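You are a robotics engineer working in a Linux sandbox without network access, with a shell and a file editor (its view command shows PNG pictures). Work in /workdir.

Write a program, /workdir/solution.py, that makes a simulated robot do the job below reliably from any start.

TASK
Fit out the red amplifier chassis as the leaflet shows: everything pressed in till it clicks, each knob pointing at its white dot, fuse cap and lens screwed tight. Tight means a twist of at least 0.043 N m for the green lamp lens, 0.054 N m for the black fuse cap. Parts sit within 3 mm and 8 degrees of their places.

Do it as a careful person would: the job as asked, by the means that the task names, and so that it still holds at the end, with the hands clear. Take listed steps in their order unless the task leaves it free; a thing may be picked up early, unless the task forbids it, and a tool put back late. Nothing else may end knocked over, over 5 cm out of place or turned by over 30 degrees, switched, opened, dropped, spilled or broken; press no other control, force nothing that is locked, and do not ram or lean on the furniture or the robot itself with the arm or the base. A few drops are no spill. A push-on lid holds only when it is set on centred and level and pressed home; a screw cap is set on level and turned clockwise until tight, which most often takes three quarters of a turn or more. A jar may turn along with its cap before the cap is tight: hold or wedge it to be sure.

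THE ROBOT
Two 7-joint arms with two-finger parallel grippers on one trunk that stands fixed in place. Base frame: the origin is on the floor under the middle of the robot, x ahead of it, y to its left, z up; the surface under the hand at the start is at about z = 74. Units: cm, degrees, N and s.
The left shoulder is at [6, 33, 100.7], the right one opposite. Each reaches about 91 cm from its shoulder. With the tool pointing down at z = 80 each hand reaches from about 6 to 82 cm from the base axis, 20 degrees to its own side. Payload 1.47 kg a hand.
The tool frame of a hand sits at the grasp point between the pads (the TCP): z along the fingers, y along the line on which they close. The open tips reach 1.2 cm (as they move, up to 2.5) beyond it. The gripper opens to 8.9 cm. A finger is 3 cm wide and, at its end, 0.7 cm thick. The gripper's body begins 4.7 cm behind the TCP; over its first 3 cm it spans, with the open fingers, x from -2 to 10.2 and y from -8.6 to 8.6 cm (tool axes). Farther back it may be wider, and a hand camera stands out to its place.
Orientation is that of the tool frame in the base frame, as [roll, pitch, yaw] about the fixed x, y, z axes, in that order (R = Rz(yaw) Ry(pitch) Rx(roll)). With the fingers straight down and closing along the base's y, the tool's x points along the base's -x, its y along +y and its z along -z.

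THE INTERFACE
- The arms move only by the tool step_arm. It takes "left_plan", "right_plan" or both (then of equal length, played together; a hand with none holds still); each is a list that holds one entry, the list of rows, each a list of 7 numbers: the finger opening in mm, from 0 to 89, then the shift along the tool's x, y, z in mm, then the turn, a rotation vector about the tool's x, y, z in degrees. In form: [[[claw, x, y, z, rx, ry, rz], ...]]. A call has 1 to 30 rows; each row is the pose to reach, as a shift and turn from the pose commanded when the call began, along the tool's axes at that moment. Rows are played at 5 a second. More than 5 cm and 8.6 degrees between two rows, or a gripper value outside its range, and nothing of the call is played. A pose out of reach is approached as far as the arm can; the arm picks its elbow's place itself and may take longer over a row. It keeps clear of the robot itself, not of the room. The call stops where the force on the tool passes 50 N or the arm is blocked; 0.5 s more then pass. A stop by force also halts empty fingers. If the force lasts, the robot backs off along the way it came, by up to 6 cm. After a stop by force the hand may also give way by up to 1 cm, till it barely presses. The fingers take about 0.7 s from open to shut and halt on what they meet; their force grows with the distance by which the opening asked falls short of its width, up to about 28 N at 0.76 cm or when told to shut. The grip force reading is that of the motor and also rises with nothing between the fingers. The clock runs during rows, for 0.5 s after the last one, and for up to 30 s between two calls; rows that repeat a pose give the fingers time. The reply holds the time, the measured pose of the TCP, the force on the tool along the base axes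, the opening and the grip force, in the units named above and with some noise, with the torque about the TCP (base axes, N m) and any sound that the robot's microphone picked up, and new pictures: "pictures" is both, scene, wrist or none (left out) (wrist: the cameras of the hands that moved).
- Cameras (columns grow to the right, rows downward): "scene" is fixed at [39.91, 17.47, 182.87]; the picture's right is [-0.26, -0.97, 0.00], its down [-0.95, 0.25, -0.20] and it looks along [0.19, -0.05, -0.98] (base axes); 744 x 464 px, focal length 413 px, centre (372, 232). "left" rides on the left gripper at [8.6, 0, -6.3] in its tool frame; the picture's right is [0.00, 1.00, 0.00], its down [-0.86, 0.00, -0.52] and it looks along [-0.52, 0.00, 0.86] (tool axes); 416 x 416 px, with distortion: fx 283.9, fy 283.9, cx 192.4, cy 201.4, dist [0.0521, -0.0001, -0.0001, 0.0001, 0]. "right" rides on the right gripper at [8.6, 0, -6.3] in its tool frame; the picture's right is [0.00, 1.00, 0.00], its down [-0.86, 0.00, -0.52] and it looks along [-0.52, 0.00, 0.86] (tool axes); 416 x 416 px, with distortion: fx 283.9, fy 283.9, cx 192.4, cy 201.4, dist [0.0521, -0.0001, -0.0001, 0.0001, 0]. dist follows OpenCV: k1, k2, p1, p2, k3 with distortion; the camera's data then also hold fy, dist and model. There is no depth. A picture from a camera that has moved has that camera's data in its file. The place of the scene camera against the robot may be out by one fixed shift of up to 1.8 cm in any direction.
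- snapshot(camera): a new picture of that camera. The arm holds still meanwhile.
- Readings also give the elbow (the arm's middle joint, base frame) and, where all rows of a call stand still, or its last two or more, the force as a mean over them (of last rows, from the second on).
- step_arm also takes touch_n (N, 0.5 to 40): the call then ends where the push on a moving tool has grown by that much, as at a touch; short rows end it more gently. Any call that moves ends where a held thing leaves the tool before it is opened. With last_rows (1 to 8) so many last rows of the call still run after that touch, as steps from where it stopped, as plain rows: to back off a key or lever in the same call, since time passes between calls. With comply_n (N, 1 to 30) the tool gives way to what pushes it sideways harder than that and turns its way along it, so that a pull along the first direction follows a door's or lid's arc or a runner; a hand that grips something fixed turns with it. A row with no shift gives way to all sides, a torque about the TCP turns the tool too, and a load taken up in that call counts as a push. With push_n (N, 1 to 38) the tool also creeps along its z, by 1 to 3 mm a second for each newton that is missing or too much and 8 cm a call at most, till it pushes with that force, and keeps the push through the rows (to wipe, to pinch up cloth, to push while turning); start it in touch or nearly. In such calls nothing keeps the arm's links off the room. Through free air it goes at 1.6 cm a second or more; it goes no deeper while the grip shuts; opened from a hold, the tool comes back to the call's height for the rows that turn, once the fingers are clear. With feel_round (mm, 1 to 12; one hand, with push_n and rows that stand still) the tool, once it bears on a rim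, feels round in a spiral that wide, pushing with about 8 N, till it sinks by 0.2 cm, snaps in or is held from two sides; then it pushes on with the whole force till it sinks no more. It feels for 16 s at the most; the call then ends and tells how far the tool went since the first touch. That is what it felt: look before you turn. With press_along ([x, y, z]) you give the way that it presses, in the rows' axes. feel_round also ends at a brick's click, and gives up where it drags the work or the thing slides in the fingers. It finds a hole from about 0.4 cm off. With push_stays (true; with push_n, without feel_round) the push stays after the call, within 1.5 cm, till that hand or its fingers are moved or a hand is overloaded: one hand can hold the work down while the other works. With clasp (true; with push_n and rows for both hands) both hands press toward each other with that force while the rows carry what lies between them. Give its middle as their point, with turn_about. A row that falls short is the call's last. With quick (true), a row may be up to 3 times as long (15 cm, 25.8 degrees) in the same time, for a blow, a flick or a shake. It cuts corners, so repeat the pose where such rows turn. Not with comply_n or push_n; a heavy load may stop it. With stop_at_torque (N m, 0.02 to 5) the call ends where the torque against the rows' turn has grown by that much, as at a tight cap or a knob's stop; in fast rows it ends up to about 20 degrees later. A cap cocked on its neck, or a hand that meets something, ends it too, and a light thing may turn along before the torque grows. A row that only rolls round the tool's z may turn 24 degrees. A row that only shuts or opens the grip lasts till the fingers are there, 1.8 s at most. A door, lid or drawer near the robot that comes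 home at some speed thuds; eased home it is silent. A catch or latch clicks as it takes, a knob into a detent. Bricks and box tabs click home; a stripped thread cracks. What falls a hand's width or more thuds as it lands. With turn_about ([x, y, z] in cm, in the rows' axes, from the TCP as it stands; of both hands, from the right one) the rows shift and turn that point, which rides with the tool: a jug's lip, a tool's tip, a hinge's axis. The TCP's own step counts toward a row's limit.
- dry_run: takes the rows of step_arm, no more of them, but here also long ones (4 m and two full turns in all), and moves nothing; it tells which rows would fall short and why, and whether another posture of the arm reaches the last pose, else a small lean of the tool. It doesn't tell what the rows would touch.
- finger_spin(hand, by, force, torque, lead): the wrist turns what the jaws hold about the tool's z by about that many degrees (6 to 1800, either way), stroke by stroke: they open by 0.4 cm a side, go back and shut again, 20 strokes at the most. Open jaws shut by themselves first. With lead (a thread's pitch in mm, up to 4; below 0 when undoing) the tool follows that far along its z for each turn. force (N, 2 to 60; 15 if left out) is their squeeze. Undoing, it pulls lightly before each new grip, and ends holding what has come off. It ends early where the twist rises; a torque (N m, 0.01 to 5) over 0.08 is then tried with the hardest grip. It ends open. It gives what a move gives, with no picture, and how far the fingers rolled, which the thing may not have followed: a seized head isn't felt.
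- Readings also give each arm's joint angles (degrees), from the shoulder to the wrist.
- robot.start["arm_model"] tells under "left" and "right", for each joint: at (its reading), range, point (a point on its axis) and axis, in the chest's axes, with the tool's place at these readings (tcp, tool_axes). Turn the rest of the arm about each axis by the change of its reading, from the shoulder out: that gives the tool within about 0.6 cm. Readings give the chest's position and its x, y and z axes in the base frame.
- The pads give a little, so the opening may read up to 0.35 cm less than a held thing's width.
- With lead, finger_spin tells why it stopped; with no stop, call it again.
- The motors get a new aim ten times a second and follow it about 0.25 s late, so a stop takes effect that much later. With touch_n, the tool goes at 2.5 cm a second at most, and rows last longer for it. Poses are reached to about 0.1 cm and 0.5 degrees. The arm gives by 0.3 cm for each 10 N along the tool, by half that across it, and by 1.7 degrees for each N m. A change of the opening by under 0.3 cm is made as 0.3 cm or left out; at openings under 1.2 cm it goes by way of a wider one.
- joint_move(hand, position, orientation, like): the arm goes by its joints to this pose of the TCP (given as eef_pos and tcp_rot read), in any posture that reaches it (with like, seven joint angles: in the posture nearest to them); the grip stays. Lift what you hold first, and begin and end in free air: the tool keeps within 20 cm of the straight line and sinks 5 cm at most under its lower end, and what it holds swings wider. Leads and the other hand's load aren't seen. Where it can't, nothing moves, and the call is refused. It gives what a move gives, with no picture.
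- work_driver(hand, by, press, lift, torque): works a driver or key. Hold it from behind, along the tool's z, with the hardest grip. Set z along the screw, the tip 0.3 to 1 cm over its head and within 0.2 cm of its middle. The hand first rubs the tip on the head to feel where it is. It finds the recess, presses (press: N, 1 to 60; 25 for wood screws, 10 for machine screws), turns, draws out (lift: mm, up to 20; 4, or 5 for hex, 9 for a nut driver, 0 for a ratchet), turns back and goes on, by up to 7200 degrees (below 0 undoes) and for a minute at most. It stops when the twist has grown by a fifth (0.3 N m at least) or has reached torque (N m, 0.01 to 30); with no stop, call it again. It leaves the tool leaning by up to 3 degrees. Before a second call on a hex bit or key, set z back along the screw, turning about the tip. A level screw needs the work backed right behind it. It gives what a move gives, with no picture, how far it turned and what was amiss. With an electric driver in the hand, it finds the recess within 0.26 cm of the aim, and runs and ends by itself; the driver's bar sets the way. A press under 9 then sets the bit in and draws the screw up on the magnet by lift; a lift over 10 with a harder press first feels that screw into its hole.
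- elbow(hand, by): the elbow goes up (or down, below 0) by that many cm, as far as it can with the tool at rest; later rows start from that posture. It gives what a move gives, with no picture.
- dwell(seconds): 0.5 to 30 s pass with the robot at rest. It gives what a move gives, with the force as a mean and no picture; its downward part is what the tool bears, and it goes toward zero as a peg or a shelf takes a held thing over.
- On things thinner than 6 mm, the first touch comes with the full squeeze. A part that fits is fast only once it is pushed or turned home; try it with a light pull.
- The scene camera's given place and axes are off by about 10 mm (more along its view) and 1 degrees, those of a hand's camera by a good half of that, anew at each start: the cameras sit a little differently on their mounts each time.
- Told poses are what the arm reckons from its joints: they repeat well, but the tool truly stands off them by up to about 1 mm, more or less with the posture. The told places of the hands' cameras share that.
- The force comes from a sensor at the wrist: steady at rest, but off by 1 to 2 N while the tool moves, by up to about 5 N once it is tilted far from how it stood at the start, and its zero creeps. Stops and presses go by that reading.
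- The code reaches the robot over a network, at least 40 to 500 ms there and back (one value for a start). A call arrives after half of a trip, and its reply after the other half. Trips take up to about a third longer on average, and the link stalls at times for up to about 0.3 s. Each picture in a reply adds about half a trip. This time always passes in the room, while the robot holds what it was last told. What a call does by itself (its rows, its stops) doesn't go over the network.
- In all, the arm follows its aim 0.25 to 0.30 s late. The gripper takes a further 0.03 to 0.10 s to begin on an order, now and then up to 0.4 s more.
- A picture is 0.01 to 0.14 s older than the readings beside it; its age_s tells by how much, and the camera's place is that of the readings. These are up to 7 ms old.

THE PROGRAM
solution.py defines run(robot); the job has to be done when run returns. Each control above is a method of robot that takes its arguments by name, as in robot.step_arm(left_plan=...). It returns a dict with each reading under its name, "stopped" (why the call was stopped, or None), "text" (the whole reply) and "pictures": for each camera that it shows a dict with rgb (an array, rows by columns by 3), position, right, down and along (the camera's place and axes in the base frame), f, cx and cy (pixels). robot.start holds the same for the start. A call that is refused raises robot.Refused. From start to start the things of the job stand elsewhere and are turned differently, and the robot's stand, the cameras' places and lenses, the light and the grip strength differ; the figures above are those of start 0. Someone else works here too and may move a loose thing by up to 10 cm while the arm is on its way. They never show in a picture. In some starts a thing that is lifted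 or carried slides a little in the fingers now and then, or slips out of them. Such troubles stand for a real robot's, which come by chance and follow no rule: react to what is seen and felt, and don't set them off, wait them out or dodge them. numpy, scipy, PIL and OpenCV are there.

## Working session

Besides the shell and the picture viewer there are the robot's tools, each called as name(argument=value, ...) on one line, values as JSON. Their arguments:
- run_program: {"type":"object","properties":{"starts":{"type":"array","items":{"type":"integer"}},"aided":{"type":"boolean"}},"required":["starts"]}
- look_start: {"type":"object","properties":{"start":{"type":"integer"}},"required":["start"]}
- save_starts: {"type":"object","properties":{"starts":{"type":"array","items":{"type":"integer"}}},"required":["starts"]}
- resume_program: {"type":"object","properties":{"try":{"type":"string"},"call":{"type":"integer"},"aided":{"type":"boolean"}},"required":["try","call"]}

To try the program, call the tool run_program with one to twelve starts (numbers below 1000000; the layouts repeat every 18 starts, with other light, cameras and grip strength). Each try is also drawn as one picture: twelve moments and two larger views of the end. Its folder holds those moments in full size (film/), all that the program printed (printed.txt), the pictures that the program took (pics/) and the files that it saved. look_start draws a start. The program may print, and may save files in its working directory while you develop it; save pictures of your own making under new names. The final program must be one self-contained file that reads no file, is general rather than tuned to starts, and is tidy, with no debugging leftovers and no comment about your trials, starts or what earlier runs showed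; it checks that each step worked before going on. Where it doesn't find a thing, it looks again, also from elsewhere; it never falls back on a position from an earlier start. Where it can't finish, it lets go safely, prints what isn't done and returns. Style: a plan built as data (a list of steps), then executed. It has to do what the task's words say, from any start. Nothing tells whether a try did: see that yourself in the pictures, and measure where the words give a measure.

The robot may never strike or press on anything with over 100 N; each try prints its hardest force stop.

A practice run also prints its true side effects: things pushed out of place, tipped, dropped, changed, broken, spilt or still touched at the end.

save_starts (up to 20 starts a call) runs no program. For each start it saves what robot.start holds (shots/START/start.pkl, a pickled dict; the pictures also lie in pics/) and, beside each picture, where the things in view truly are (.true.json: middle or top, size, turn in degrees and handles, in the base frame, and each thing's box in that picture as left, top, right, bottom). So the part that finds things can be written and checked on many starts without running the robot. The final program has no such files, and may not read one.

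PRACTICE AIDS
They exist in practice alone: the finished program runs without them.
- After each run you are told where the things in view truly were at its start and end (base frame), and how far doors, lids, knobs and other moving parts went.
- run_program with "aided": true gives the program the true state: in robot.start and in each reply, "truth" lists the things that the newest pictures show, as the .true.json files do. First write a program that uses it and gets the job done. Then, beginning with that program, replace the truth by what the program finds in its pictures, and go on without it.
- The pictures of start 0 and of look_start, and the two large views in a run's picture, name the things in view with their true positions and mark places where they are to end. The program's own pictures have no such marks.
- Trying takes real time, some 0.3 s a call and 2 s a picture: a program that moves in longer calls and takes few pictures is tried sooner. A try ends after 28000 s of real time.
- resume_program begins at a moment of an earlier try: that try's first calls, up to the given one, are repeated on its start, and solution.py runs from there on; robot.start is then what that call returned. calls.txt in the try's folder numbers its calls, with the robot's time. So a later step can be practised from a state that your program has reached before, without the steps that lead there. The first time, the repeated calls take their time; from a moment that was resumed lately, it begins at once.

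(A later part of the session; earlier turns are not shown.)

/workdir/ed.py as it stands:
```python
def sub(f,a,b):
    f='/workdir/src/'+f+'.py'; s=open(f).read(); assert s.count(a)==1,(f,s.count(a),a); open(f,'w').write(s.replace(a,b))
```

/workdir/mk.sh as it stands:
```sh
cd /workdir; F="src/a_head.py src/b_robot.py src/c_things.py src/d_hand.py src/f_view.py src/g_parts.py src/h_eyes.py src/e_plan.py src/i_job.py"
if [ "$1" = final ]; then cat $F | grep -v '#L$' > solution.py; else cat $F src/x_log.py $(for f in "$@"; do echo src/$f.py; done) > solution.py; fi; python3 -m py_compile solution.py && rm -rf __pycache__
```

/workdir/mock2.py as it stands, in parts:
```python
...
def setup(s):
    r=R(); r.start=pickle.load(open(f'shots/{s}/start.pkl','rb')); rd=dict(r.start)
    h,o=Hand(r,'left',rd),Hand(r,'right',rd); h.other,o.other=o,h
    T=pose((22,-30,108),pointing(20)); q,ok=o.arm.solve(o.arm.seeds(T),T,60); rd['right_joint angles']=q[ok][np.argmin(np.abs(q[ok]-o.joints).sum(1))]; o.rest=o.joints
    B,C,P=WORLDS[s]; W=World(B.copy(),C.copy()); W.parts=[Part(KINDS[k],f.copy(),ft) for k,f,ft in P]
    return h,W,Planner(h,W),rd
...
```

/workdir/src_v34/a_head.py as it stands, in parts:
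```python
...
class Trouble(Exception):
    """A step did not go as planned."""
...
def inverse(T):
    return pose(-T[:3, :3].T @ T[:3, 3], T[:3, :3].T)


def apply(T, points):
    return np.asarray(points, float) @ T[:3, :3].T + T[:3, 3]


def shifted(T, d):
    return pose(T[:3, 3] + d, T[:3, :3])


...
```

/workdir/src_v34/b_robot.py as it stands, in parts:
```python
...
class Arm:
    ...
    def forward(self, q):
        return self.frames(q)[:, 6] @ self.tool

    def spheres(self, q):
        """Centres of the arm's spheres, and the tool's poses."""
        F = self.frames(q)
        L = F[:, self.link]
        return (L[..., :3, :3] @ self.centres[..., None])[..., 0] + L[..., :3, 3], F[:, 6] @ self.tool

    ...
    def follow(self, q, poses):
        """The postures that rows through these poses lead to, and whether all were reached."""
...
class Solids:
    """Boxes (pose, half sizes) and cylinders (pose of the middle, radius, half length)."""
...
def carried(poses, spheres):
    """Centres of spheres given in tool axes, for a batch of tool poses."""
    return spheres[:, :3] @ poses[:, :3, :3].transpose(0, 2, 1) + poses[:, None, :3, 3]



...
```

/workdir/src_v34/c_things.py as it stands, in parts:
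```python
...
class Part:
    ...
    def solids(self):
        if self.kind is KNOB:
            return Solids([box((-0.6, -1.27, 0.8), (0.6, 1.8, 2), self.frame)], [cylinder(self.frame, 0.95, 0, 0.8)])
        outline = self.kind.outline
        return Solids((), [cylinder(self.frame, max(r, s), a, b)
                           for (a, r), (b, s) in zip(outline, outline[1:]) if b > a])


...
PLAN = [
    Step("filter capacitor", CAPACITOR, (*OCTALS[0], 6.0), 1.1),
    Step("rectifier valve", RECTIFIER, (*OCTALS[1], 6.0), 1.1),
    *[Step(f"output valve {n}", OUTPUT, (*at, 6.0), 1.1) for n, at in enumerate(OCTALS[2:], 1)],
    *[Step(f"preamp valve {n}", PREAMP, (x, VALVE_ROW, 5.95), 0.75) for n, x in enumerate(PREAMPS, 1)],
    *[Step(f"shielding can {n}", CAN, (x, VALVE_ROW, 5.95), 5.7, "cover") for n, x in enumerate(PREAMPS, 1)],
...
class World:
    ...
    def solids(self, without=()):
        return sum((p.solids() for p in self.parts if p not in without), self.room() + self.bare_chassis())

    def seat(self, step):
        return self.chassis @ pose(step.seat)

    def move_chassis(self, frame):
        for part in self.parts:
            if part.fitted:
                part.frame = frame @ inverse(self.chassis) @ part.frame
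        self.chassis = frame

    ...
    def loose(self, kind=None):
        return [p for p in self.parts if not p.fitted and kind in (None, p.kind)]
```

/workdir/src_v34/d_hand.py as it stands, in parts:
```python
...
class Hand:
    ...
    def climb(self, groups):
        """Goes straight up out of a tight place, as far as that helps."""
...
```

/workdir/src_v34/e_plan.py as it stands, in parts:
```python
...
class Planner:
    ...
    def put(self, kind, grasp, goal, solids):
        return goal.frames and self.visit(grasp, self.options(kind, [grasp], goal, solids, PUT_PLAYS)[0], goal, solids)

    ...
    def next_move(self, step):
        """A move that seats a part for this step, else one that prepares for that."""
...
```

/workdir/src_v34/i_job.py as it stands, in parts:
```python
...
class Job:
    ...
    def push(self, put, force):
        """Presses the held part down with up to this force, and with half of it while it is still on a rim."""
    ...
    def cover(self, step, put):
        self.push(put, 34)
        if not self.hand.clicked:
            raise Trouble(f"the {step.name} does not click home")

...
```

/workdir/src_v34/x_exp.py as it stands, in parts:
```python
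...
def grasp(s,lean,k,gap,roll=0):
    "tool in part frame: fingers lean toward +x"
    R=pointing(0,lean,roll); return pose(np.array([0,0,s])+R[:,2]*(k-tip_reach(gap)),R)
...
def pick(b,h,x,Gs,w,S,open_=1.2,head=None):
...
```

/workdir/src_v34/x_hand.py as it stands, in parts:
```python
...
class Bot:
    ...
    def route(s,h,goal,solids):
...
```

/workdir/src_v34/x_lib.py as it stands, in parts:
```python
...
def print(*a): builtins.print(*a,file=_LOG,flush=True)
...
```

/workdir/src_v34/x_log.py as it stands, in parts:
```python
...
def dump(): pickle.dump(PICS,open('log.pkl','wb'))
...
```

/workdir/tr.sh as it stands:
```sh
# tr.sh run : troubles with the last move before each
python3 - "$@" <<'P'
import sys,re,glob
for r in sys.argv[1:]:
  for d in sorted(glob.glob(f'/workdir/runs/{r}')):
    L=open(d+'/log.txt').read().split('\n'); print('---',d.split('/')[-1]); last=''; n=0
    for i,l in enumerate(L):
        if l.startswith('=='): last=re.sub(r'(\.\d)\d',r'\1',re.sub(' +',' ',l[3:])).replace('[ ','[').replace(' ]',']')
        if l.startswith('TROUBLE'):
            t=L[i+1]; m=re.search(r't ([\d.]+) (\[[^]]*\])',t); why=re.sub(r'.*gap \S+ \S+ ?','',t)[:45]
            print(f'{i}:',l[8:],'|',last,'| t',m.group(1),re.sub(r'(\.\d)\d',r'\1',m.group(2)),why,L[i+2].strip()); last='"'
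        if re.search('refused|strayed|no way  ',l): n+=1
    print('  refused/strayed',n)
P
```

```bash
cd /workdir && cat > mock4.py <<'P'
from mock2 import *
import sys
def cases(s):
    h,W,PL,rd=setup(s); out=[]
    try: W.move_chassis(pickle.load(open(f'/tmp/ch{s}.pkl','rb'))[1])
    except Exception: pass
    for step in PLAN:
        for n in range(5):
            try: m=PL.next_move(step)
            except Trouble:
                p=W.loose(step.kind)[0]; p.frame=W.seat(step); p.fitted=True; break
            if m.put.goal.place!='slide' and m.hand is h:
                k=m.part.kind; S=W.solids([m.part])
                out.append((k.name,m.pick.q,m.put.q,m.grasp.width,np.c_[apply(inverse(m.grasp.tool),k.spheres[:,:3]),k.spheres[:,3]],S.boxes,S.cylinders,W.bench[2,3]))
            W.left.setdefault(m.part,[]).append(m.part.frame); m.part.frame=m.put.frame; rd['left_joint angles']=m.put.q
            if m.put.goal.place=='seat': m.part.fitted=True; break
    return s,out
def test(a):
    s,cs=a; h,W,PL,rd=setup(s); res=[]
    def shift(by,step=2.0,**o):
        rd['left_joint angles']=h.arm.follow(h.joints,[shifted(h.arm.forward(h.joints)[0],by*t) for t in np.linspace(0,1,8)])[0][0,-1]
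    h.shift=shift
    for name,a,b,gap,load,bx,cy,z0 in cs:
        rd['left_joint angles']=a; rd['left_finger_gap']=gap; h.load=load; G=[Solids(bx,cy)]; t=time.time()
        h.climb(G); a1=h.joints; way=h.route(b,G)
        if way is None: res.append((name,99,99,99,99,99,time.time()-t)); continue
        way=[a1]+way; q=np.concatenate([np.linspace(u,v,int(np.abs(u-v).max()/1.5)+2) for u,v in zip(way,way[1:])])
        p=carried(h.arm.forward(q),load).mean(1); loc=apply(inverse(W.bench),p)
        offb=((loc[:,0]<-11)|(loc[:,1]<-13)).mean()
        res.append((name,p[:,2].max()-z0,p[:,2].mean()-z0,len(q)*1.5,len(way)-1,offb,time.time()-t))
    return res
if __name__=='__main__':
    import os
    if not os.path.exists('/tmp/cases.pkl'):
        pickle.dump(Pool(2).map(cases,[0,1,3,4,5,8,9,11,12,14]),open('/tmp/cases.pkl','wb'))
    R_=sum(Pool(2).map(test,pickle.load(open('/tmp/cases.pkl','rb'))),[])
    A=np.array([r[1:] for r in R_]); N=np.array([r[0] for r in R_]); print('n',len(A),'fail',(A[:,0]==99).sum())
    ok=A[:,0]!=99; A=A[ok]; N=N[ok]
    print('maxh meanh length legs off time')
    for q in (50,75,90,97,100): print(q,np.percentile(A,q,axis=0).round(2))
    print('mean',A.mean(0).round(2),'time-weighted height',(A[:,1]*A[:,2]).sum()/A[:,2].sum(),'off',(A[:,4]*A[:,2]).sum()/A[:,2].sum())
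    for n in sorted(set(N)): print(n,A[N==n].mean(0).round(2))
P
time OMP_NUM_THREADS=1 python3 mock4.py
```

```text
n 213 fail 0
maxh meanh length legs off time
50 [ 15.1   12.5  111.     2.     0.     0.13]
75 [ 21.43  15.94 169.5    3.     0.     0.38]
90 [ 27.93  19.63 227.7    3.     0.     0.58]
97 [ 36.2   22.52 289.38   4.     0.01   0.93]
100 [ 50.63  32.18 316.5    5.     0.25   1.33]
mean [ 17.63  13.22 124.44   1.9    0.     0.26] time-weighted height 14.369924893018759 off 0.0020938260426687796
filter capacitor [ 22.45  16.48 152.25   2.42   0.     0.27]
fuse [14.41 11.04 46.8   1.2   0.    0.13]
fuse cap [14.36 10.87 50.1   1.2   0.    0.12]
knob [12.31 10.36 85.35  1.24  0.    0.12]
lamp lens [14.48 10.8  69.6   1.9   0.    0.15]
output valve [17.14 14.34 99.21  1.52  0.    0.21]
preamp valve [ 21.97  15.22 168.1    2.23   0.01   0.33]
rectifier valve [ 18.23  14.04 134.88   2.23   0.     0.21]
shielding can [ 20.32  14.44 174.73   2.6    0.     0.45]
real	1m56.806s
user	3m17.726s
sys	0m1.913s
```

```bash
cd /workdir && python3 - <<'P'
from ed import sub
sub('d_hand','''        patience = 10       # within so many degrees from a tight end, the way has to gain a cm of room

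        def free(a, b):
            q = np.linspace(a, b, int(np.abs(a - b).max() / 1.5) + 2)
            slack = np.abs(q[:, None] - [start, goal]).max(2) / patience - 0.15
''','''        patience = 10       # within so many degrees from a tight end, the way has to gain a cm of room
        ceiling = self.arm.forward([start, goal])[:, 2, 3].max() + (3 if len(self.load) else 100)

        def free(a, b):
            q = np.linspace(a, b, int(np.abs(a - b).max() / 1.5) + 2)
            if self.arm.forward(q)[:, 2, 3].max() > ceiling:
                return False
            slack = np.abs(q[:, None] - [start, goal]).max(2) / patience - 0.15
''')
sub('d_hand','''            aim, patience = self.random.uniform(low, high), max(10, n / 10)
''','''            aim, patience, ceiling = self.random.uniform(low, high), max(10, n / 10), ceiling + 0.05
''')
P
time OMP_NUM_THREADS=1 python3 mock4.py
```

```text
n 213 fail 0
maxh meanh length legs off time
50 [ 13.6   10.99 106.5    2.     0.     0.16]
75 [ 16.58  13.23 174.     3.     0.     0.5 ]
90 [ 19.17  15.33 233.7    3.     0.     1.09]
97 [ 21.03  16.63 285.42   4.     0.22   1.74]
100 [ 24.77  20.39 348.     5.     0.43   3.29]
mean [ 13.93  11.38 125.44   2.02   0.01   0.41] time-weighted height 12.028679994272252 off 0.019367877392915286
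filter capacitor [ 14.34  12.35 150.62   2.83   0.02   0.42]
fuse [12.78 10.3  48.75  1.3   0.    0.26]
fuse cap [13.49 10.59 54.15  1.3   0.03  0.2 ]
knob [11.47  9.74 85.41  1.26  0.    0.2 ]
lamp lens [12.43  9.8  67.35  1.7   0.    0.39]
output valve [14.75 13.45 94.21  1.62  0.    0.33]
preamp valve [ 13.76  10.86 172.02   2.5    0.03   0.61]
rectifier valve [ 14.87  12.97 139.15   2.38   0.02   0.33]
shielding can [ 16.86  12.86 176.34   2.7    0.02   0.58]
real	0m44.662s
user	1m26.194s
sys	0m1.137s
```

```bash
cd /workdir && python3 - <<'P'
from ed import sub
sub('d_hand','''        ceiling = self.arm.forward([start, goal])[:, 2, 3].max() + (3 if len(self.load) else 100)
''','''        middle, span = (f(self.arm.forward([start, goal])[:, :3, 3], axis=0) for f in (np.mean, np.ptp))
        leeway = span / 2 + ((5, 8, 3) if len(self.load) else 100)      # a load is carried low and over the bench
''')
sub('d_hand','''            if self.arm.forward(q)[:, 2, 3].max() > ceiling:
''','''            if (np.abs(self.arm.forward(q)[:, :3, 3] - middle) > leeway).any():
''')
sub('d_hand','''            aim, patience, ceiling = self.random.uniform(low, high), max(10, n / 10), ceiling + 0.05
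''','''            aim, patience, leeway = self.random.uniform(low, high), max(10, n / 10), leeway + 0.02
''')
P
time OMP_NUM_THREADS=1 python3 mock4.py
```

```text
n 213 fail 0
maxh meanh length legs off time
50 [ 13.38  10.6  111.     2.     0.     0.17]
75 [ 16.04  13.22 172.5    3.     0.     0.53]
90 [ 18.5   14.69 228.     3.8    0.     1.11]
97 [ 20.16  16.27 285.84   4.     0.02   2.06]
100 [ 29.15  20.78 342.     5.     0.49   3.68]
mean [ 13.67  11.18 124.65   2.08   0.01   0.45] time-weighted height 11.67636580233777 off 0.005084745762711864
filter capacitor [ 14.23  12.47 156.12   2.92   0.     0.52]
fuse [12.51 10.37 48.6   1.2   0.    0.3 ]
fuse cap [13.27 10.31 51.    1.3   0.    0.11]
knob [11.46  9.78 86.31  1.32  0.    0.25]
lamp lens [12.03  9.99 68.4   1.9   0.    0.4 ]
output valve [14.84 13.37 94.64  1.67  0.    0.34]
preamp valve [ 13.28  10.62 170.35   2.68   0.01   0.67]
rectifier valve [ 14.49  12.33 137.08   2.31   0.01   0.32]
shielding can [ 16.42  12.29 172.47   2.67   0.01   0.63]
real	0m53.362s
user	1m34.042s
sys	0m1.145s
```

```bash
cd /workdir && grep -n -A22 "^== shielding can" runs/034_start94/log.txt | cut -c1-190 | grep -v "confirm\|chassis\|inspect" | head -75
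```

```text
173:== shielding can [56.08 38.31 75.39] l 72 -> bench [ 61.86 -18.1   75.39] 
174-  last look 0.84 [0.33 0.4 ]
176-  grip short t 945.3 [56.67, 38.67, 77.06] F [0.6, 0.1, -0.1] T [-0.02, 0.09, -0.01] gap 2.69 25.1 
177-  held #111 err [0.09 0.12 0.02] tilt 90
178-  touch [ 0.02 -0.02 -0.05] t 965.3 [59.02, -15.52, 77.02] F [1.4, -0.1, 1.0] T [-0.03, 0.17, -0.06] gap 2.69 25.8 the force on the tool changed by as much as was as
180-== preamp valve [57.28 46.77 75.04] l 135wt-25 -> bench [57.92 36.7  75.04] 
181-  grip short t 1000.0 [57.12, 45.48, 77.26] F [0.7, 0.2, 0.1] T [-0.02, 0.03, 0.09] gap 2.04 26.6 
182-  held #115 err [0.11 0.03 0.02] tilt 90
183-  touch [-0.03 -0.04  0.03] t 1015.7 [55.67, 36.51, 77.56] F [0.2, -0.3, 0.0] T [0.0, 0.07, 0.0] gap 2.04 26.2 the force on the tool changed by as much as was as
185-== preamp valve [55.06 35.87 75.04] l 45 -> seat [78.41 19.15 79.99] 
186-  last look 1.21 [0.11 1.32]
188-  grip short t 1045.0 [54.27, 35.86, 77.17] F [0.9, 0.1, 0.2] T [0.0, 0.1, -0.03] gap 1.97 24.7 
189-  held #119 err [-0.06  0.22 -0.16] tilt 1
190-  touch [-0.03  0.07  0.66] t 1064.6 [76.3, 19.62, 84.29] F [1.1, 0.8, 0.8] T [0.01, 0.15, -0.06] gap 1.97 24.7 the force on the tool changed by as much as was as
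191-  push [-0.    0.07  0.65] t 1065.7 [76.31, 19.64, 84.27] F [-1.6, 2.1, 3.3] T [0.07, 0.19, -0.01] gap 1.97 24.2 
192-  push [-0.01  0.07  0.53] t 1066.7 [76.28, 19.65, 84.14] F [0.1, 0.8, 3.9] T [0.06, 0.14, -0.01] gap 1.97 24.7 
193-  push [-0.01  0.06  0.51] t 1067.7 [76.28, 19.64, 84.12] F [-2.8, 1.9, 6.8] T [0.05, 0.13, -0.01] gap 1.97 24.7 
194-  push [-0.02  0.08  0.46] t 1068.7 [76.26, 19.66, 84.06] F [-2.8, 1.8, 8.2] T [0.02, 0.08, -0.03] gap 1.97 24.8 
195-  push [-0.01  0.08  0.42] t 1069.7 [76.25, 19.66, 84.01] F [-2.3, 2.4, 10.0] T [0.03, 0.01, -0.02] gap 1.97 24.3 
--
205:== shielding can [64.24 39.97 75.39] l 45 -> seat [78.44 31.55 79.99] 
206-  last look 1.27 [0.54 0.  ]
208-  grip short t 1128.1 [63.69, 39.52, 77.09] F [1.2, -0.8, 0.8] T [0.05, 0.14, 0.11] gap 2.69 25.7 
209-  held #127 err [-0.01  0.2   0.11] tilt 1
210-  touch [-0.05  0.01  0.89] t 1151.9 [76.69, 31.6, 84.96] F [0.7, 0.0, 0.8] T [0.08, 0.13, 0.02] gap 2.69 25.8 the force on the tool changed by as much as was as
211-  push [-0.01  0.04  0.89] t 1152.9 [76.73, 31.62, 84.96] F [-2.8, -0.2, 3.9] T [0.09, 0.23, 0.04] gap 2.69 25.8 
212-  push [-0.01  0.03  0.89] t 1153.9 [76.72, 31.62, 84.95] F [-2.1, -0.8, 7.2] T [0.08, 0.19, 0.03] gap 2.69 26.0 
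213-  push [0.   0.04 0.9 ] t 1154.9 [76.71, 31.62, 84.95] F [-1.0, -0.5, 8.8] T [0.12, 0.13, 0.02] gap 2.69 26.1 
214-  push [0.09 0.03 0.84] t 1155.9 [76.78, 31.61, 84.89] F [-1.2, -0.6, 12.3] T [0.15, 0.14, 0.04] gap 2.69 26.1 
215-  push [0.09 0.03 0.85] t 1156.9 [76.76, 31.6, 84.88] F [1.6, -0.4, 13.8] T [0.19, -0.01, 0.01] gap 2.69 25.6 
216-  push [0.12 0.04 0.84] t 1157.9 [76.77, 31.61, 84.87] F [0.7, -0.5, 16.0] T [0.19, -0.04, 0.01] gap 2.69 25.3 
217-  push [0.21 0.02 0.8 ] t 1158.9 [76.85, 31.59, 84.82] F [0.0, -0.7, 18.9] T [0.22, -0.1, 0.02] gap 2.69 25.9 
218-TROUBLE the shielding can 1 does not click home
219-  then t 1167.8 [76.68, 31.58, 92.65] F [0.9, -0.6, 0.1] T [0.08, 0.1, 0.03] gap 3.67 0.1 
220-      #128
--
250:== shielding can [56.96 23.49 75.39] l 58 -> seat [78.43 25.35 79.99] 
251-  last look 1.1 [0.49 0.4 ]
253-  grip short t 1357.6 [57.64, 23.38, 77.45] F [0.7, -1.2, 0.4] T [0.14, 0.07, -0.08] gap 2.59 24.1 
254-  held #161 err [-0.03  0.2   0.14] tilt 0
255-  touch [-0.04  0.    0.84] t 1381.6 [76.33, 25.56, 84.62] F [0.6, -1.1, 0.5] T [0.13, 0.1, 0.14] gap 2.59 23.7 the force on the tool changed by as much as was as
256-  push [-0.03  0.01  0.84] t 1382.6 [76.34, 25.56, 84.62] F [-1.4, 0.2, 3.2] T [0.15, 0.15, 0.11] gap 2.59 23.5 
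257-  push [-0.01  0.    0.84] t 1383.7 [76.34, 25.58, 84.61] F [-2.1, -0.6, 6.7] T [0.14, 0.18, 0.1] gap 2.59 23.5 
258-  push [ 0.03 -0.    0.83] t 1384.7 [76.37, 25.57, 84.59] F [-0.9, 0.0, 7.7] T [0.19, 0.11, 0.11] gap 2.59 23.6 
259-  push [0.07 0.02 0.83] t 1385.7 [76.39, 25.6, 84.58] F [-0.9, -0.7, 10.6] T [0.18, 0.09, 0.11] gap 2.59 23.6 
260-  push [0.11 0.01 0.81] t 1386.6 [76.41, 25.59, 84.55] F [-0.4, -0.2, 12.7] T [0.18, 0.03, 0.07] gap 2.59 23.9 
261-  push [0.13 0.01 0.81] t 1387.6 [76.41, 25.59, 84.54] F [0.9, -0.9, 14.4] T [0.2, -0.04, 0.1] gap 2.59 24.2 
262-  push [ 0.2  -0.02  0.79] t 1388.6 [76.46, 25.56, 84.5] F [0.1, -0.5, 17.2] T [0.21, -0.1, 0.04] gap 2.59 24.4 
263-  push [ 0.23 -0.03  0.77] t 1389.6 [76.47, 25.56, 84.47] F [1.5, -1.3, 18.9] T [0.24, -0.16, 0.1] gap 2.59 23.9 
264-TROUBLE the shielding can 2 does not click home
265-  then t 1399.2 [76.31, 25.7, 92.29] F [0.5, -1.0, 0.0] T [0.09, 0.04, 0.08] gap 3.77 0.1 
266-      #162
--
297:== shielding can [ 59.66 -15.63  75.39] l 45 -> seat [78.41 19.15 79.99] 
298-  last look 1.12 [0.36 0.4 ]
300-  grip short t 1581.0 [58.87, -14.8, 77.1] F [0.8, -0.8, 0.1] T [0.09, 0.11, -0.04] gap 2.59 22.4 
301-  held #194 err [-0.09  0.17  0.31] tilt 1
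302-  touch [-0.02  0.02  1.04] t 1605.8 [76.69, 19.49, 85.19] F [0.4, -0.3, 0.9] T [0.08, 0.23, -0.01] gap 2.59 22.8 the force on the tool changed by as much as was as
303-  push [-0.02  0.02  1.04] t 1606.8 [76.68, 19.49, 85.19] F [-0.3, -0.4, 3.2] T [0.13, 0.24, 0.03] gap 2.59 22.4 
304-  push [-0.01  0.02  1.04] t 1607.7 [76.69, 19.49, 85.18] F [-1.3, 0.5, 6.1] T [0.11, 0.29, -0.03] gap 2.59 22.8 
305-  push [ 0.13 -0.03  0.97] t 1608.7 [76.81, 19.44, 85.11] F [-1.1, -0.1, 7.5] T [0.17, 0.23, 0.03] gap 2.59 23.1 
306-  push [ 0.17 -0.03  0.96] t 1609.7 [76.84, 19.45, 85.09] F [2.8, -1.6, 8.3] T [0.12, 0.09, 0.03] gap 2.59 22.4 
307-  push [ 0.18 -0.03  0.95] t 1610.7 [76.84, 19.45, 85.08] F [0.1, -0.1, 11.8] T [0.14, 0.09, 0.0] gap 2.59 22.7 
308-  push [ 0.2  -0.04  0.95] t 1611.7 [76.85, 19.44, 85.07] F [1.0, 0.0, 13.2] T [0.14, 0.05, -0.02] gap 2.59 22.8 
309-  push [ 0.23 -0.06  0.95] t 1612.7 [76.86, 19.43, 85.06] F [1.2, -0.6, 15.1] T [0.14, 0.07, -0.02] gap 2.59 21.9 
310-  push [ 0.26 -0.06  0.93] t 1613.7 [76.86, 19.43, 85.03] F [2.2, -0.4, 17.0] T [0.16, -0.04, -0.01] gap 2.59 22.5 
311-  push [ 0.29 -0.06  0.92] t 1614.7 [76.88, 19.44, 85.01] F [2.5, -1.0, 18.7] T [0.14, -0.08, -0.02] gap 2.59 22.3 
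312-TROUBLE the shielding can 3 does not click home
313-  then t 1625.3 [76.8, 19.47, 92.85] F [1.3, -1.0, 0.3] T [0.12, 0.16, 0.03] gap 3.77 0.1 
314-      #195
```

```bash
cd /workdir && python3 - <<'P'
from ed import sub
sub('i_job','''    def cover(self, step, put):
        self.push(put, 34)
        if not self.hand.clicked:
            raise Trouble(f"the {step.name} does not click home")

''','''    cover = press

''')
P
sh mk.sh e12; sh tr.sh '030_start56'
```

```text
--- 030_start56
106: the filter capacitor is not where it was | filter capacitor [71.9 -14.5 75.8] l 120 -> bench [55.0 7.7 75.8]  | t 847.4 [68.2, -11.6, 87.8]  #67
137: the output valve is not where it was | shielding can [55.4 42.9 75.4] l 90t-16 -> bench [56.4 41.0 74.1]  | t 1104.4 [54.7, 40.7, 81.0]  #95
180: the chassis is not to be found | " | t 1143.7 [54.7, 40.7, 89.1]  #96
194: the hand has no way to the filter capacitor | output valve [56.2 -11.7 75.6] l 45 -> rack [62.4 10.4 74.6]  | t 1362.8 [60.9, 10.6, 84.5]  #118
201: the hand has no way to the filter capacitor | " | t 1473.0 [75.2, 15.3, 95.1]  #136
  refused/strayed 3
```

resume_program(try="runs/030_start56", call=440, aided=true)

```text
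start 56: the program ran to its end; ended at 1237 s after 211 calls; force stops 0; side effects: none; picture: runs/035_start56/film.png
truly, at the start (base frame, cm): red amplifier chassis middle [84.6, 14.7, 79.5], turned 100.0 degrees; white cartridge fuse middle [62.5, -8.0, 75.6], turned -90.0 degrees; small preamp valve middle [66.2, 35.1, 75.0], turned -19.0 degrees; silver shielding can middle [55.4, 42.9, 75.3], turned -63.0 degrees; small preamp valve middle [55.8, 12.8, 75.0], turned -55.0 degrees; silver shielding can middle [53.9, 33.3, 75.3], turned -143.0 degrees; small preamp valve middle [63.8, 39.8, 75.0], turned -116.0 degrees; silver shielding can middle [55.8, 26.7, 77.1], turned -90.0 degrees; black-based output valve middle [62.5, 17.0, 78.8], turned -90.0 degrees; black-based output valve middle [67.0, 12.1, 75.6], turned -96.0 degrees; tan-based rectifier valve middle [62.5, 3.8, 79.7], turned -90.0 degrees; blue filter capacitor middle [71.9, -14.6, 75.7], turned 156.0 degrees; cream pointer knob middle [54.2, 20.4, 75.0], turned 2.0 degrees; cream pointer knob middle [54.1, 15.9, 75.0], turned -92.0 degrees; cream pointer knob middle [51.9, 10.4, 75.0], turned 173.0 degrees; cream pointer knob middle [55.9, 5.0, 75.0], turned -64.0 degrees
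truly, at the end (base frame, cm): red amplifier chassis middle [75.7, 20.5, 79.5], turned 89.0 degrees; white cartridge fuse middle [62.5, -8.0, 75.6], turned -90.0 degrees; small preamp valve middle [54.9, 0.3, 75.0], turned -93.0 degrees; silver shielding can middle [55.4, 42.9, 75.3], turned -63.0 degrees; small preamp valve middle [62.4, 23.1, 77.7], turned -7.0 degrees; silver shielding can middle [56.5, 35.2, 77.1], turned -178.0 degrees; small preamp valve middle [62.5, 33.6, 77.7], turned 166.0 degrees; silver shielding can middle [55.8, 26.7, 77.1], turned -90.0 degrees; black-based output valve middle [62.5, 17.0, 78.8], turned -90.0 degrees; black-based output valve middle [56.2, -11.7, 75.6], turned 176.0 degrees; tan-based rectifier valve middle [62.6, 3.8, 79.7], turned -90.0 degrees; blue filter capacitor middle [68.6, 4.2, 83.7], turned 27.0 degrees; cream pointer knob middle [51.9, 10.4, 75.0], turned 173.0 degrees; cream pointer knob middle [55.9, 5.0, 75.0], turned -64.0 degrees; cream pointer knob middle [53.9, -4.6, 75.0], turned 179.0 degrees; green lamp lens middle [61.4, -16.3, 74.8], turned 52.0 degrees
```

```bash
cd /workdir && cut -c1-200 runs/035_start56/log.txt | grep -v "push" | head -60
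```

```text
overview 0.82 0.63
mount [0.   0.09 0.84] [-0.6   0.18  0.76] chassis [75.67 20.63 74.15] 88.98 err [-0.03  0.13] -0.0
bench [62.45 -7.94 74.15] 0.04
   found 18 weakest [('output valve', 0.99, '#25 err [0.01 0.07 0.07]'), ('preamp valve', 0.9, '#25 err [-0.03  0.1   0.15]')]
   found 0 weakest []
   ends shielding can 0.44 #27
   ends fuse cap 0.75 #28
  chassis (array([0.02, 0.01]), np.float64(0.01)) err [-0.03  0.13] -0.0
needs [-0.15 -0.15 -0.15 -0.15 -0.15 -0.15 -0.15 -0.15 -0.15 -0.15 -0.15 -0.15 -0.15 -0.15 -0.15 -0.15 -0.15 -0.15]
  confirm 1.2 [0.04 0.02] 0.3 #31 err [-0.02  0.11  0.1 ]
== filter capacitor [ 82.08 -16.39  75.9 ] l 120t-25 -> bench [54.98  7.71 75.9 ] 
  grip short t 1101.3 [83.27, -15.51, 77.9] F [0.6, -0.6, 1.0] T [0.01, 0.04, 0.02] gap 3.48 24.7 
  held #32 err [-0.01  0.01  0.25] tilt 90
  touch [ 0.05 -0.04  0.1 ] t 1132.6 [56.97, 12.12, 78.19] F [0.0, -0.2, 0.3] T [0.03, -0.02, -0.01] gap 3.44 24.1 the force on the tool changed by as much as was as
  confirm 1.16 [-0.6   0.24] 0.2 #34 err [-0.06 -0.    0.2 ]
== filter capacitor [55.84 11.3  75.9 ] l 64t-8 -> seat [68.48  4.25 80.15] 
  last look 1.16 [0.07 0.68]
  confirm 1.12 [0.   0.04] 0.0 #35 err [-0.06  0.04  0.2 ]
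  grip short t 1178.5 [56.1, 12.56, 77.21] F [-0.1, 0.1, 0.5] T [0.03, -0.02, 0.05] gap 3.44 22.9 
  held #36 err [-0.13  0.06  0.05] tilt 0
  touch [-0.04 -0.06  0.73] t 1204.3 [67.1, 4.04, 85.75] F [-0.6, 0.3, -0.5] T [-0.13, -0.03, -0.16] gap 3.44 23.0 the force on the tool changed by as much as was as
    heard  snap
  inspect #37 0.54 [0.06 0.  ]
  RESULT filter capacitor #37 err [-0.12  0.05  0.1 ] tilt 0 yaw -62 real 805s
```

View /workdir/runs/035_start56/film.png

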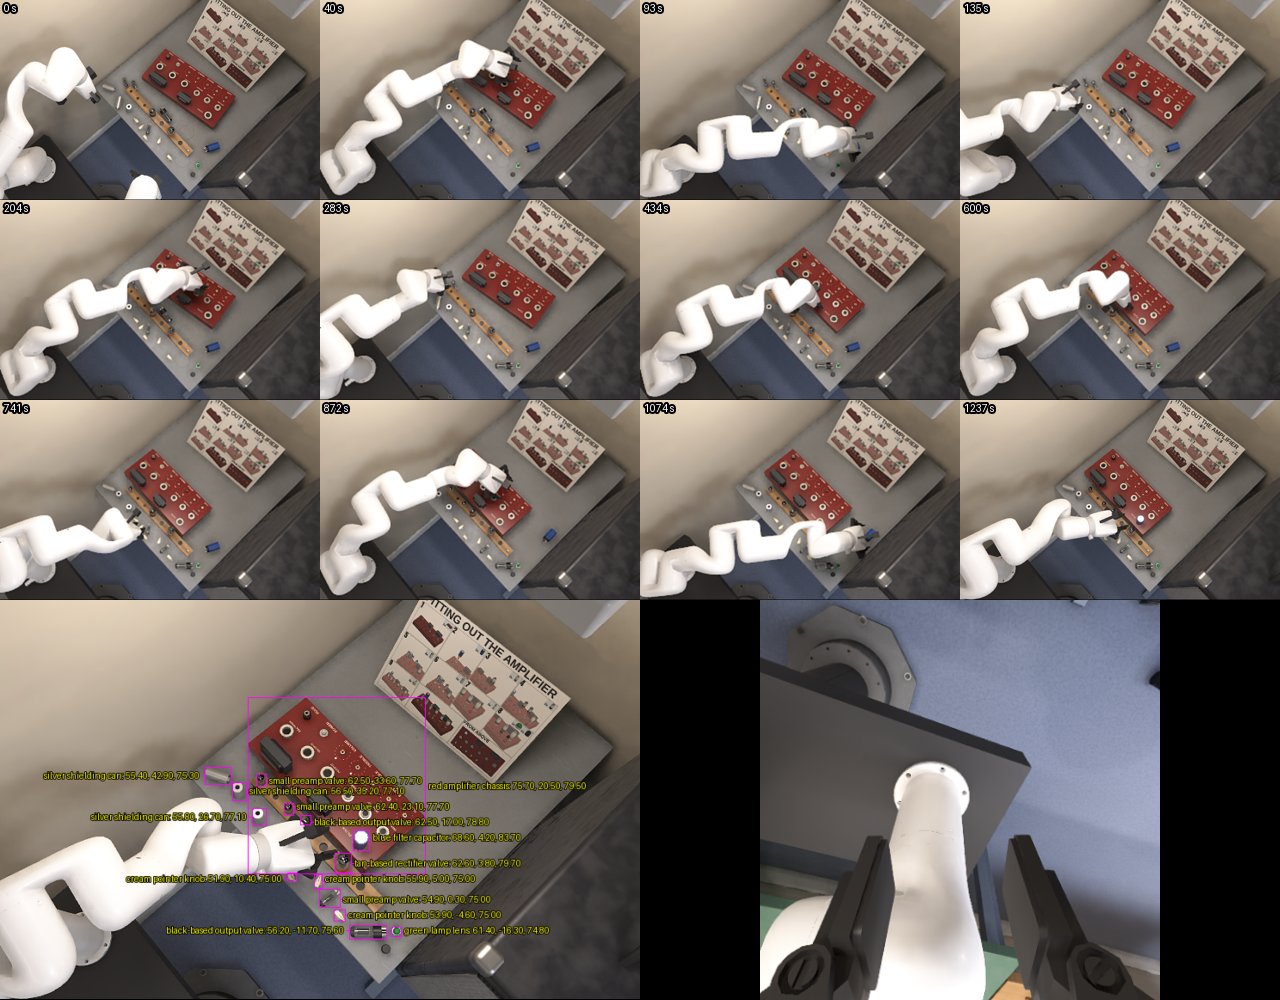

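```bash
cd /workdir && sh mk.sh final && (python3 -m pyflakes solution.py || python3 -m flake8 --version || python3 -m pylint --version) 2>&1 | head; awk 'length>120{n++} length>125{m++} length>130{k++} END{print n,m,k,NR}' solution.py; awk 'length>120{print FILENAME":"FNR": "length}' src/[a-i]_*.py | wc -l; for f in a_head b_robot c_things d_hand f_view g_parts h_eyes e_plan i_job; do grep -v '#L$' src/$f.py | awk -v f=$f 'length>120{print f": "$0}'; done
```

```text
python3.13: No module named pyflakes
python3.13: No module named flake8
python3.13: No module named pylint
38 18 6 2188
44
b_robot:         out += [(x, s * (1.3 + share * (half - 0.7)), share * (tip + 3) - 8.4, 0.65) for x in (-1.4, 0, 1.4) for share in (0.5, 0.75)]
d_hand:         other = sphere_gaps(np.concatenate([links, front], 1), np.r_[radii, front_radii], far, np.r_[radii, hand[-24:, 3]])
d_hand:             return all((self.clearance(q, group) >= np.minimum((end + slack).min(1), 1.8)).all() for group, end in zip(groups, ends))
d_hand:                 aim = self.arm.solve(near[0], pose(self.random.normal((0, 0, 2), 2)) @ self.arm.forward(near[0]), 6)[0][0]
d_hand:         """One leg of a route, in pieces that keep the tool near a straight line; False where the arm does not follow."""
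f_view:     around = np.r_[lattice((-22.7, 22.7), np.linspace(-9, 9, 13), [DECK]), lattice(np.linspace(-21, 21, 29), (-10.7, 10.7), [DECK])]
g_parts:         built += [box((-w, -w, 0), (w, w, p.kind.length), p.frame) for p in world.parts if p.fitted for w in [p.kind.width / 2]]
g_parts:         fine, broad = (np.array([cv2.Sobel(blur(self.logs, sigma), -1, 1 - n, n, scale=0.125) for n in (0, 1)]) for sigma in (0.9, 3.5))
g_parts:         paints = {"blue": ramp(blue - red, 0.45, 0.7), "orange": ramp(red - green, 0.35, 0.5) * ramp(green - blue, 0.2, 0.4),
g_parts:             u, v = np.moveaxis(unit(self.project(carried(frames, rows[:, :3] + 0.05 * rows[:, 6:])) - pixels + 1e-6), 2, 0)
g_parts:     CAPACITOR: (("pale", 7.3, 1.4, 1), ("glass", 7.3, 1.72, 1)), RECTIFIER: (("dark", 9.6, 1.1, 1),), OUTPUT: (("dark", 7.55, 1.4, 1),),
g_parts:                 add("edge", np.array([-Y, Y]) * radius + z * Z, X, unit([(0, s * (last - first), high - low) for s in (-1, 1)]))
g_parts:     seen, keyed = np.moveaxis([(sample(scan.open, at), sample(scan.soft[paint], at)) for scan, at in zip(scans, pixels)], 1, 0)
g_parts:     scores = np.concatenate([likeness(kind, chunk, scans, True) for chunk in np.array_split(frames, len(frames) // 4000 + 1)])
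g_parts: SEATED = {CAPACITOR: 0.25, RECTIFIER: 0.2, OUTPUT: 0.17, PREAMP: 0.2, CAN: 0.4, FUSE: 0.42, LENS: 0.4, CAP: 0.45, KNOB: 0.45}
g_parts:         if belief > 0.7 and due[part.kind] and has_room(part.kind, part.frame[None], taken, min(0.6, part.kind.width / 2))[0]:
g_parts:     sides = [(lattice((a, c), np.arange(b + 0.5, d, spacing), [z]), Y), (lattice(np.arange(a + 0.5, c, 0.5), (b, d), [z]), X)]
g_parts:     frames = along(centre, outward) @ [pose(d) for d in lattice((-0.1, 0, 0.1), (-0.15, 0, 0.15), np.linspace(-0.6, 0.6, 13))]
h_eyes:         return self.hand.go([camera @ inverse(CAMERA_IN_TOOL) for _, camera in sorted(ranked, key=lambda r: r[0])], *groups)
h_eyes:             scans += [self.scan() for x, y in places if self.aim(apply(world.bench, (x, y, 0)), self.unsurveyed(), 27, lean)]
h_eyes:         if sample(scan.open, scan.project(apply(seen, part.kind.spheres[:, :3]))).mean() < 0.7 or scan.camera[2, 2] > -0.55:
e_plan:             corner = np.array([np.interp(lean, (0, 15, 45, 90), (-1.5, -0.55 if kind in (LENS, CAP) else -1.0, 0, 1.0)), 0, low])
e_plan:     """Grasps of a lying part: deep ones across it; for tight places shallow ones, ones at an end and from end to end."""
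e_plan:                 out += [Grasp(lying_grasp(kind, middle, depth, lean, roll), kind.width, cost, depth >= min(deepest, 0.7))
e_plan:     for depth, middle, roll in lattice(depths, (barrel[0] - 0.3, barrel[-1] + 0.3) if len(barrel) > 1 else (), (0, 180)):
e_plan:                 stations = [(opening, lift, 0) for lift in np.r_[0, 0.7, 1.5:goal.rise:1.5, goal.rise]] + [(width, 0, 0)]
e_plan:         grasps = upright_grasps(kind) if not part or part.stands else pinches(part) if kind in PINCHES else lying_grasps(kind)
e_plan:             price = np.where(room > 0.8, 4 - room + np.abs(np.linalg.norm((places - shoulder)[:, :2], axis=1) - 56) / 20, np.inf)
e_plan:                     open_to.append(self.hand.arm.within_reach(tools, 2.5) & (solids.clearance(carried(tools, spheres), spheres[:, 3]) > 0.3))
e_plan:         gaps = {other: other.solids().clearance(carried(part.frame[None], part.kind.spheres), part.kind.spheres[:, 3])[0]
e_plan:         room = around.clearance(carried(paths.reshape(-1, 4, 4), kind.spheres), kind.spheres[:, 3]).reshape(len(ways), -1)
e_plan:                 q = self.hand.posture([shifted(tools[0], 3 * Z), *tools[::2], tools[-1], shifted(tools[-1], 3 * Z)], solids, gap)
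e_plan:             nearer = (d for d in np.r_[-0.15, 0.6:15] if self.seatable(step, shifted(self.world.chassis, d * unit(way))))
e_plan:         outline = np.r_[lattice(np.linspace(-22, 22, 23), (-10, 10), [1]), lattice((-22, 22), np.linspace(-10, 10, 11), [1])]
e_plan:                         count = np.cumprod(fixed.clearance(carried(frames, outline), np.zeros(len(outline))) > 0.6).sum()
e_plan:             lowest = (carried(pose(R=axes)[None], spheres)[0, :, 2] - spheres[:, 3]).min() - tip_reach(width) + tip_reach(gap)
i_job:         """Makes the moves that next_move gives, until there is none or one to a seat: there it ends holding the part."""
i_job:         """Looks at the parts of these steps where none covers them; a step whose part is not in its seat is due again."""
```

```bash
cd /workdir && cp -r src src_v35 && (OMP_NUM_THREADS=1 python3 mock2.py 0 2 5 9 13 16 | sed 's/ ([0-9]*s)$//' > /tmp/before.txt) && grep -n "clearance(carried" src/[a-i]_*.py | cut -c1-200
```

```text
src/d_hand.py:130:        room = np.minimum(solids.clearance(links, LINK_ROOM), solids.clearance(carried(tools, spheres), spheres[:, 3]))
src/d_hand.py:259:        fine = self.arm.within_reach(poses) & (solids.clearance(carried(poses, spheres), spheres[:, 3]) > 1.5)
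src/e_plan.py:158:                    fine = fine[solids.clearance(carried(at, spheres), spheres[:, 3]) > 0.25]
src/e_plan.py:249:            room = solids.clearance(carried(rests, kind.spheres), kind.spheres[:, 3])
src/e_plan.py:255:                    open_to.append(self.hand.arm.within_reach(tools, 2.5) & (solids.clearance(carried(tools, spheres), spheres[:, 3]) > 0.3))
src/e_plan.py:300:        gaps = {other: other.solids().clearance(carried(part.frame[None], part.kind.spheres), part.kind.spheres[:, 3])[0]
src/e_plan.py:317:        room = around.clearance(carried(paths.reshape(-1, 4, 4), kind.spheres), kind.spheres[:, 3]).reshape(len(ways), -1)
src/e_plan.py:325:                    and solids.clearance(carried(tools, hand), hand[:, 3]).min() > 0):
src/e_plan.py:336:        gaps = {part: world.reserved.clearance(carried(part.frame[None], part.kind.spheres), part.kind.spheres[:, 3])[0]
src/e_plan.py:384:                        count = np.cumprod(fixed.clearance(carried(frames, outline), np.zeros(len(outline))) > 0.6).sum()
src/e_plan.py:400:            if q is not None and solids.clearance(carried(tool[None], spheres), spheres[:, 3])[0] > -0.3:
src/g_parts.py:233:    return solids.clearance(carried(frames, kind.spheres), kind.spheres[:, 3]) > -overlap
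```

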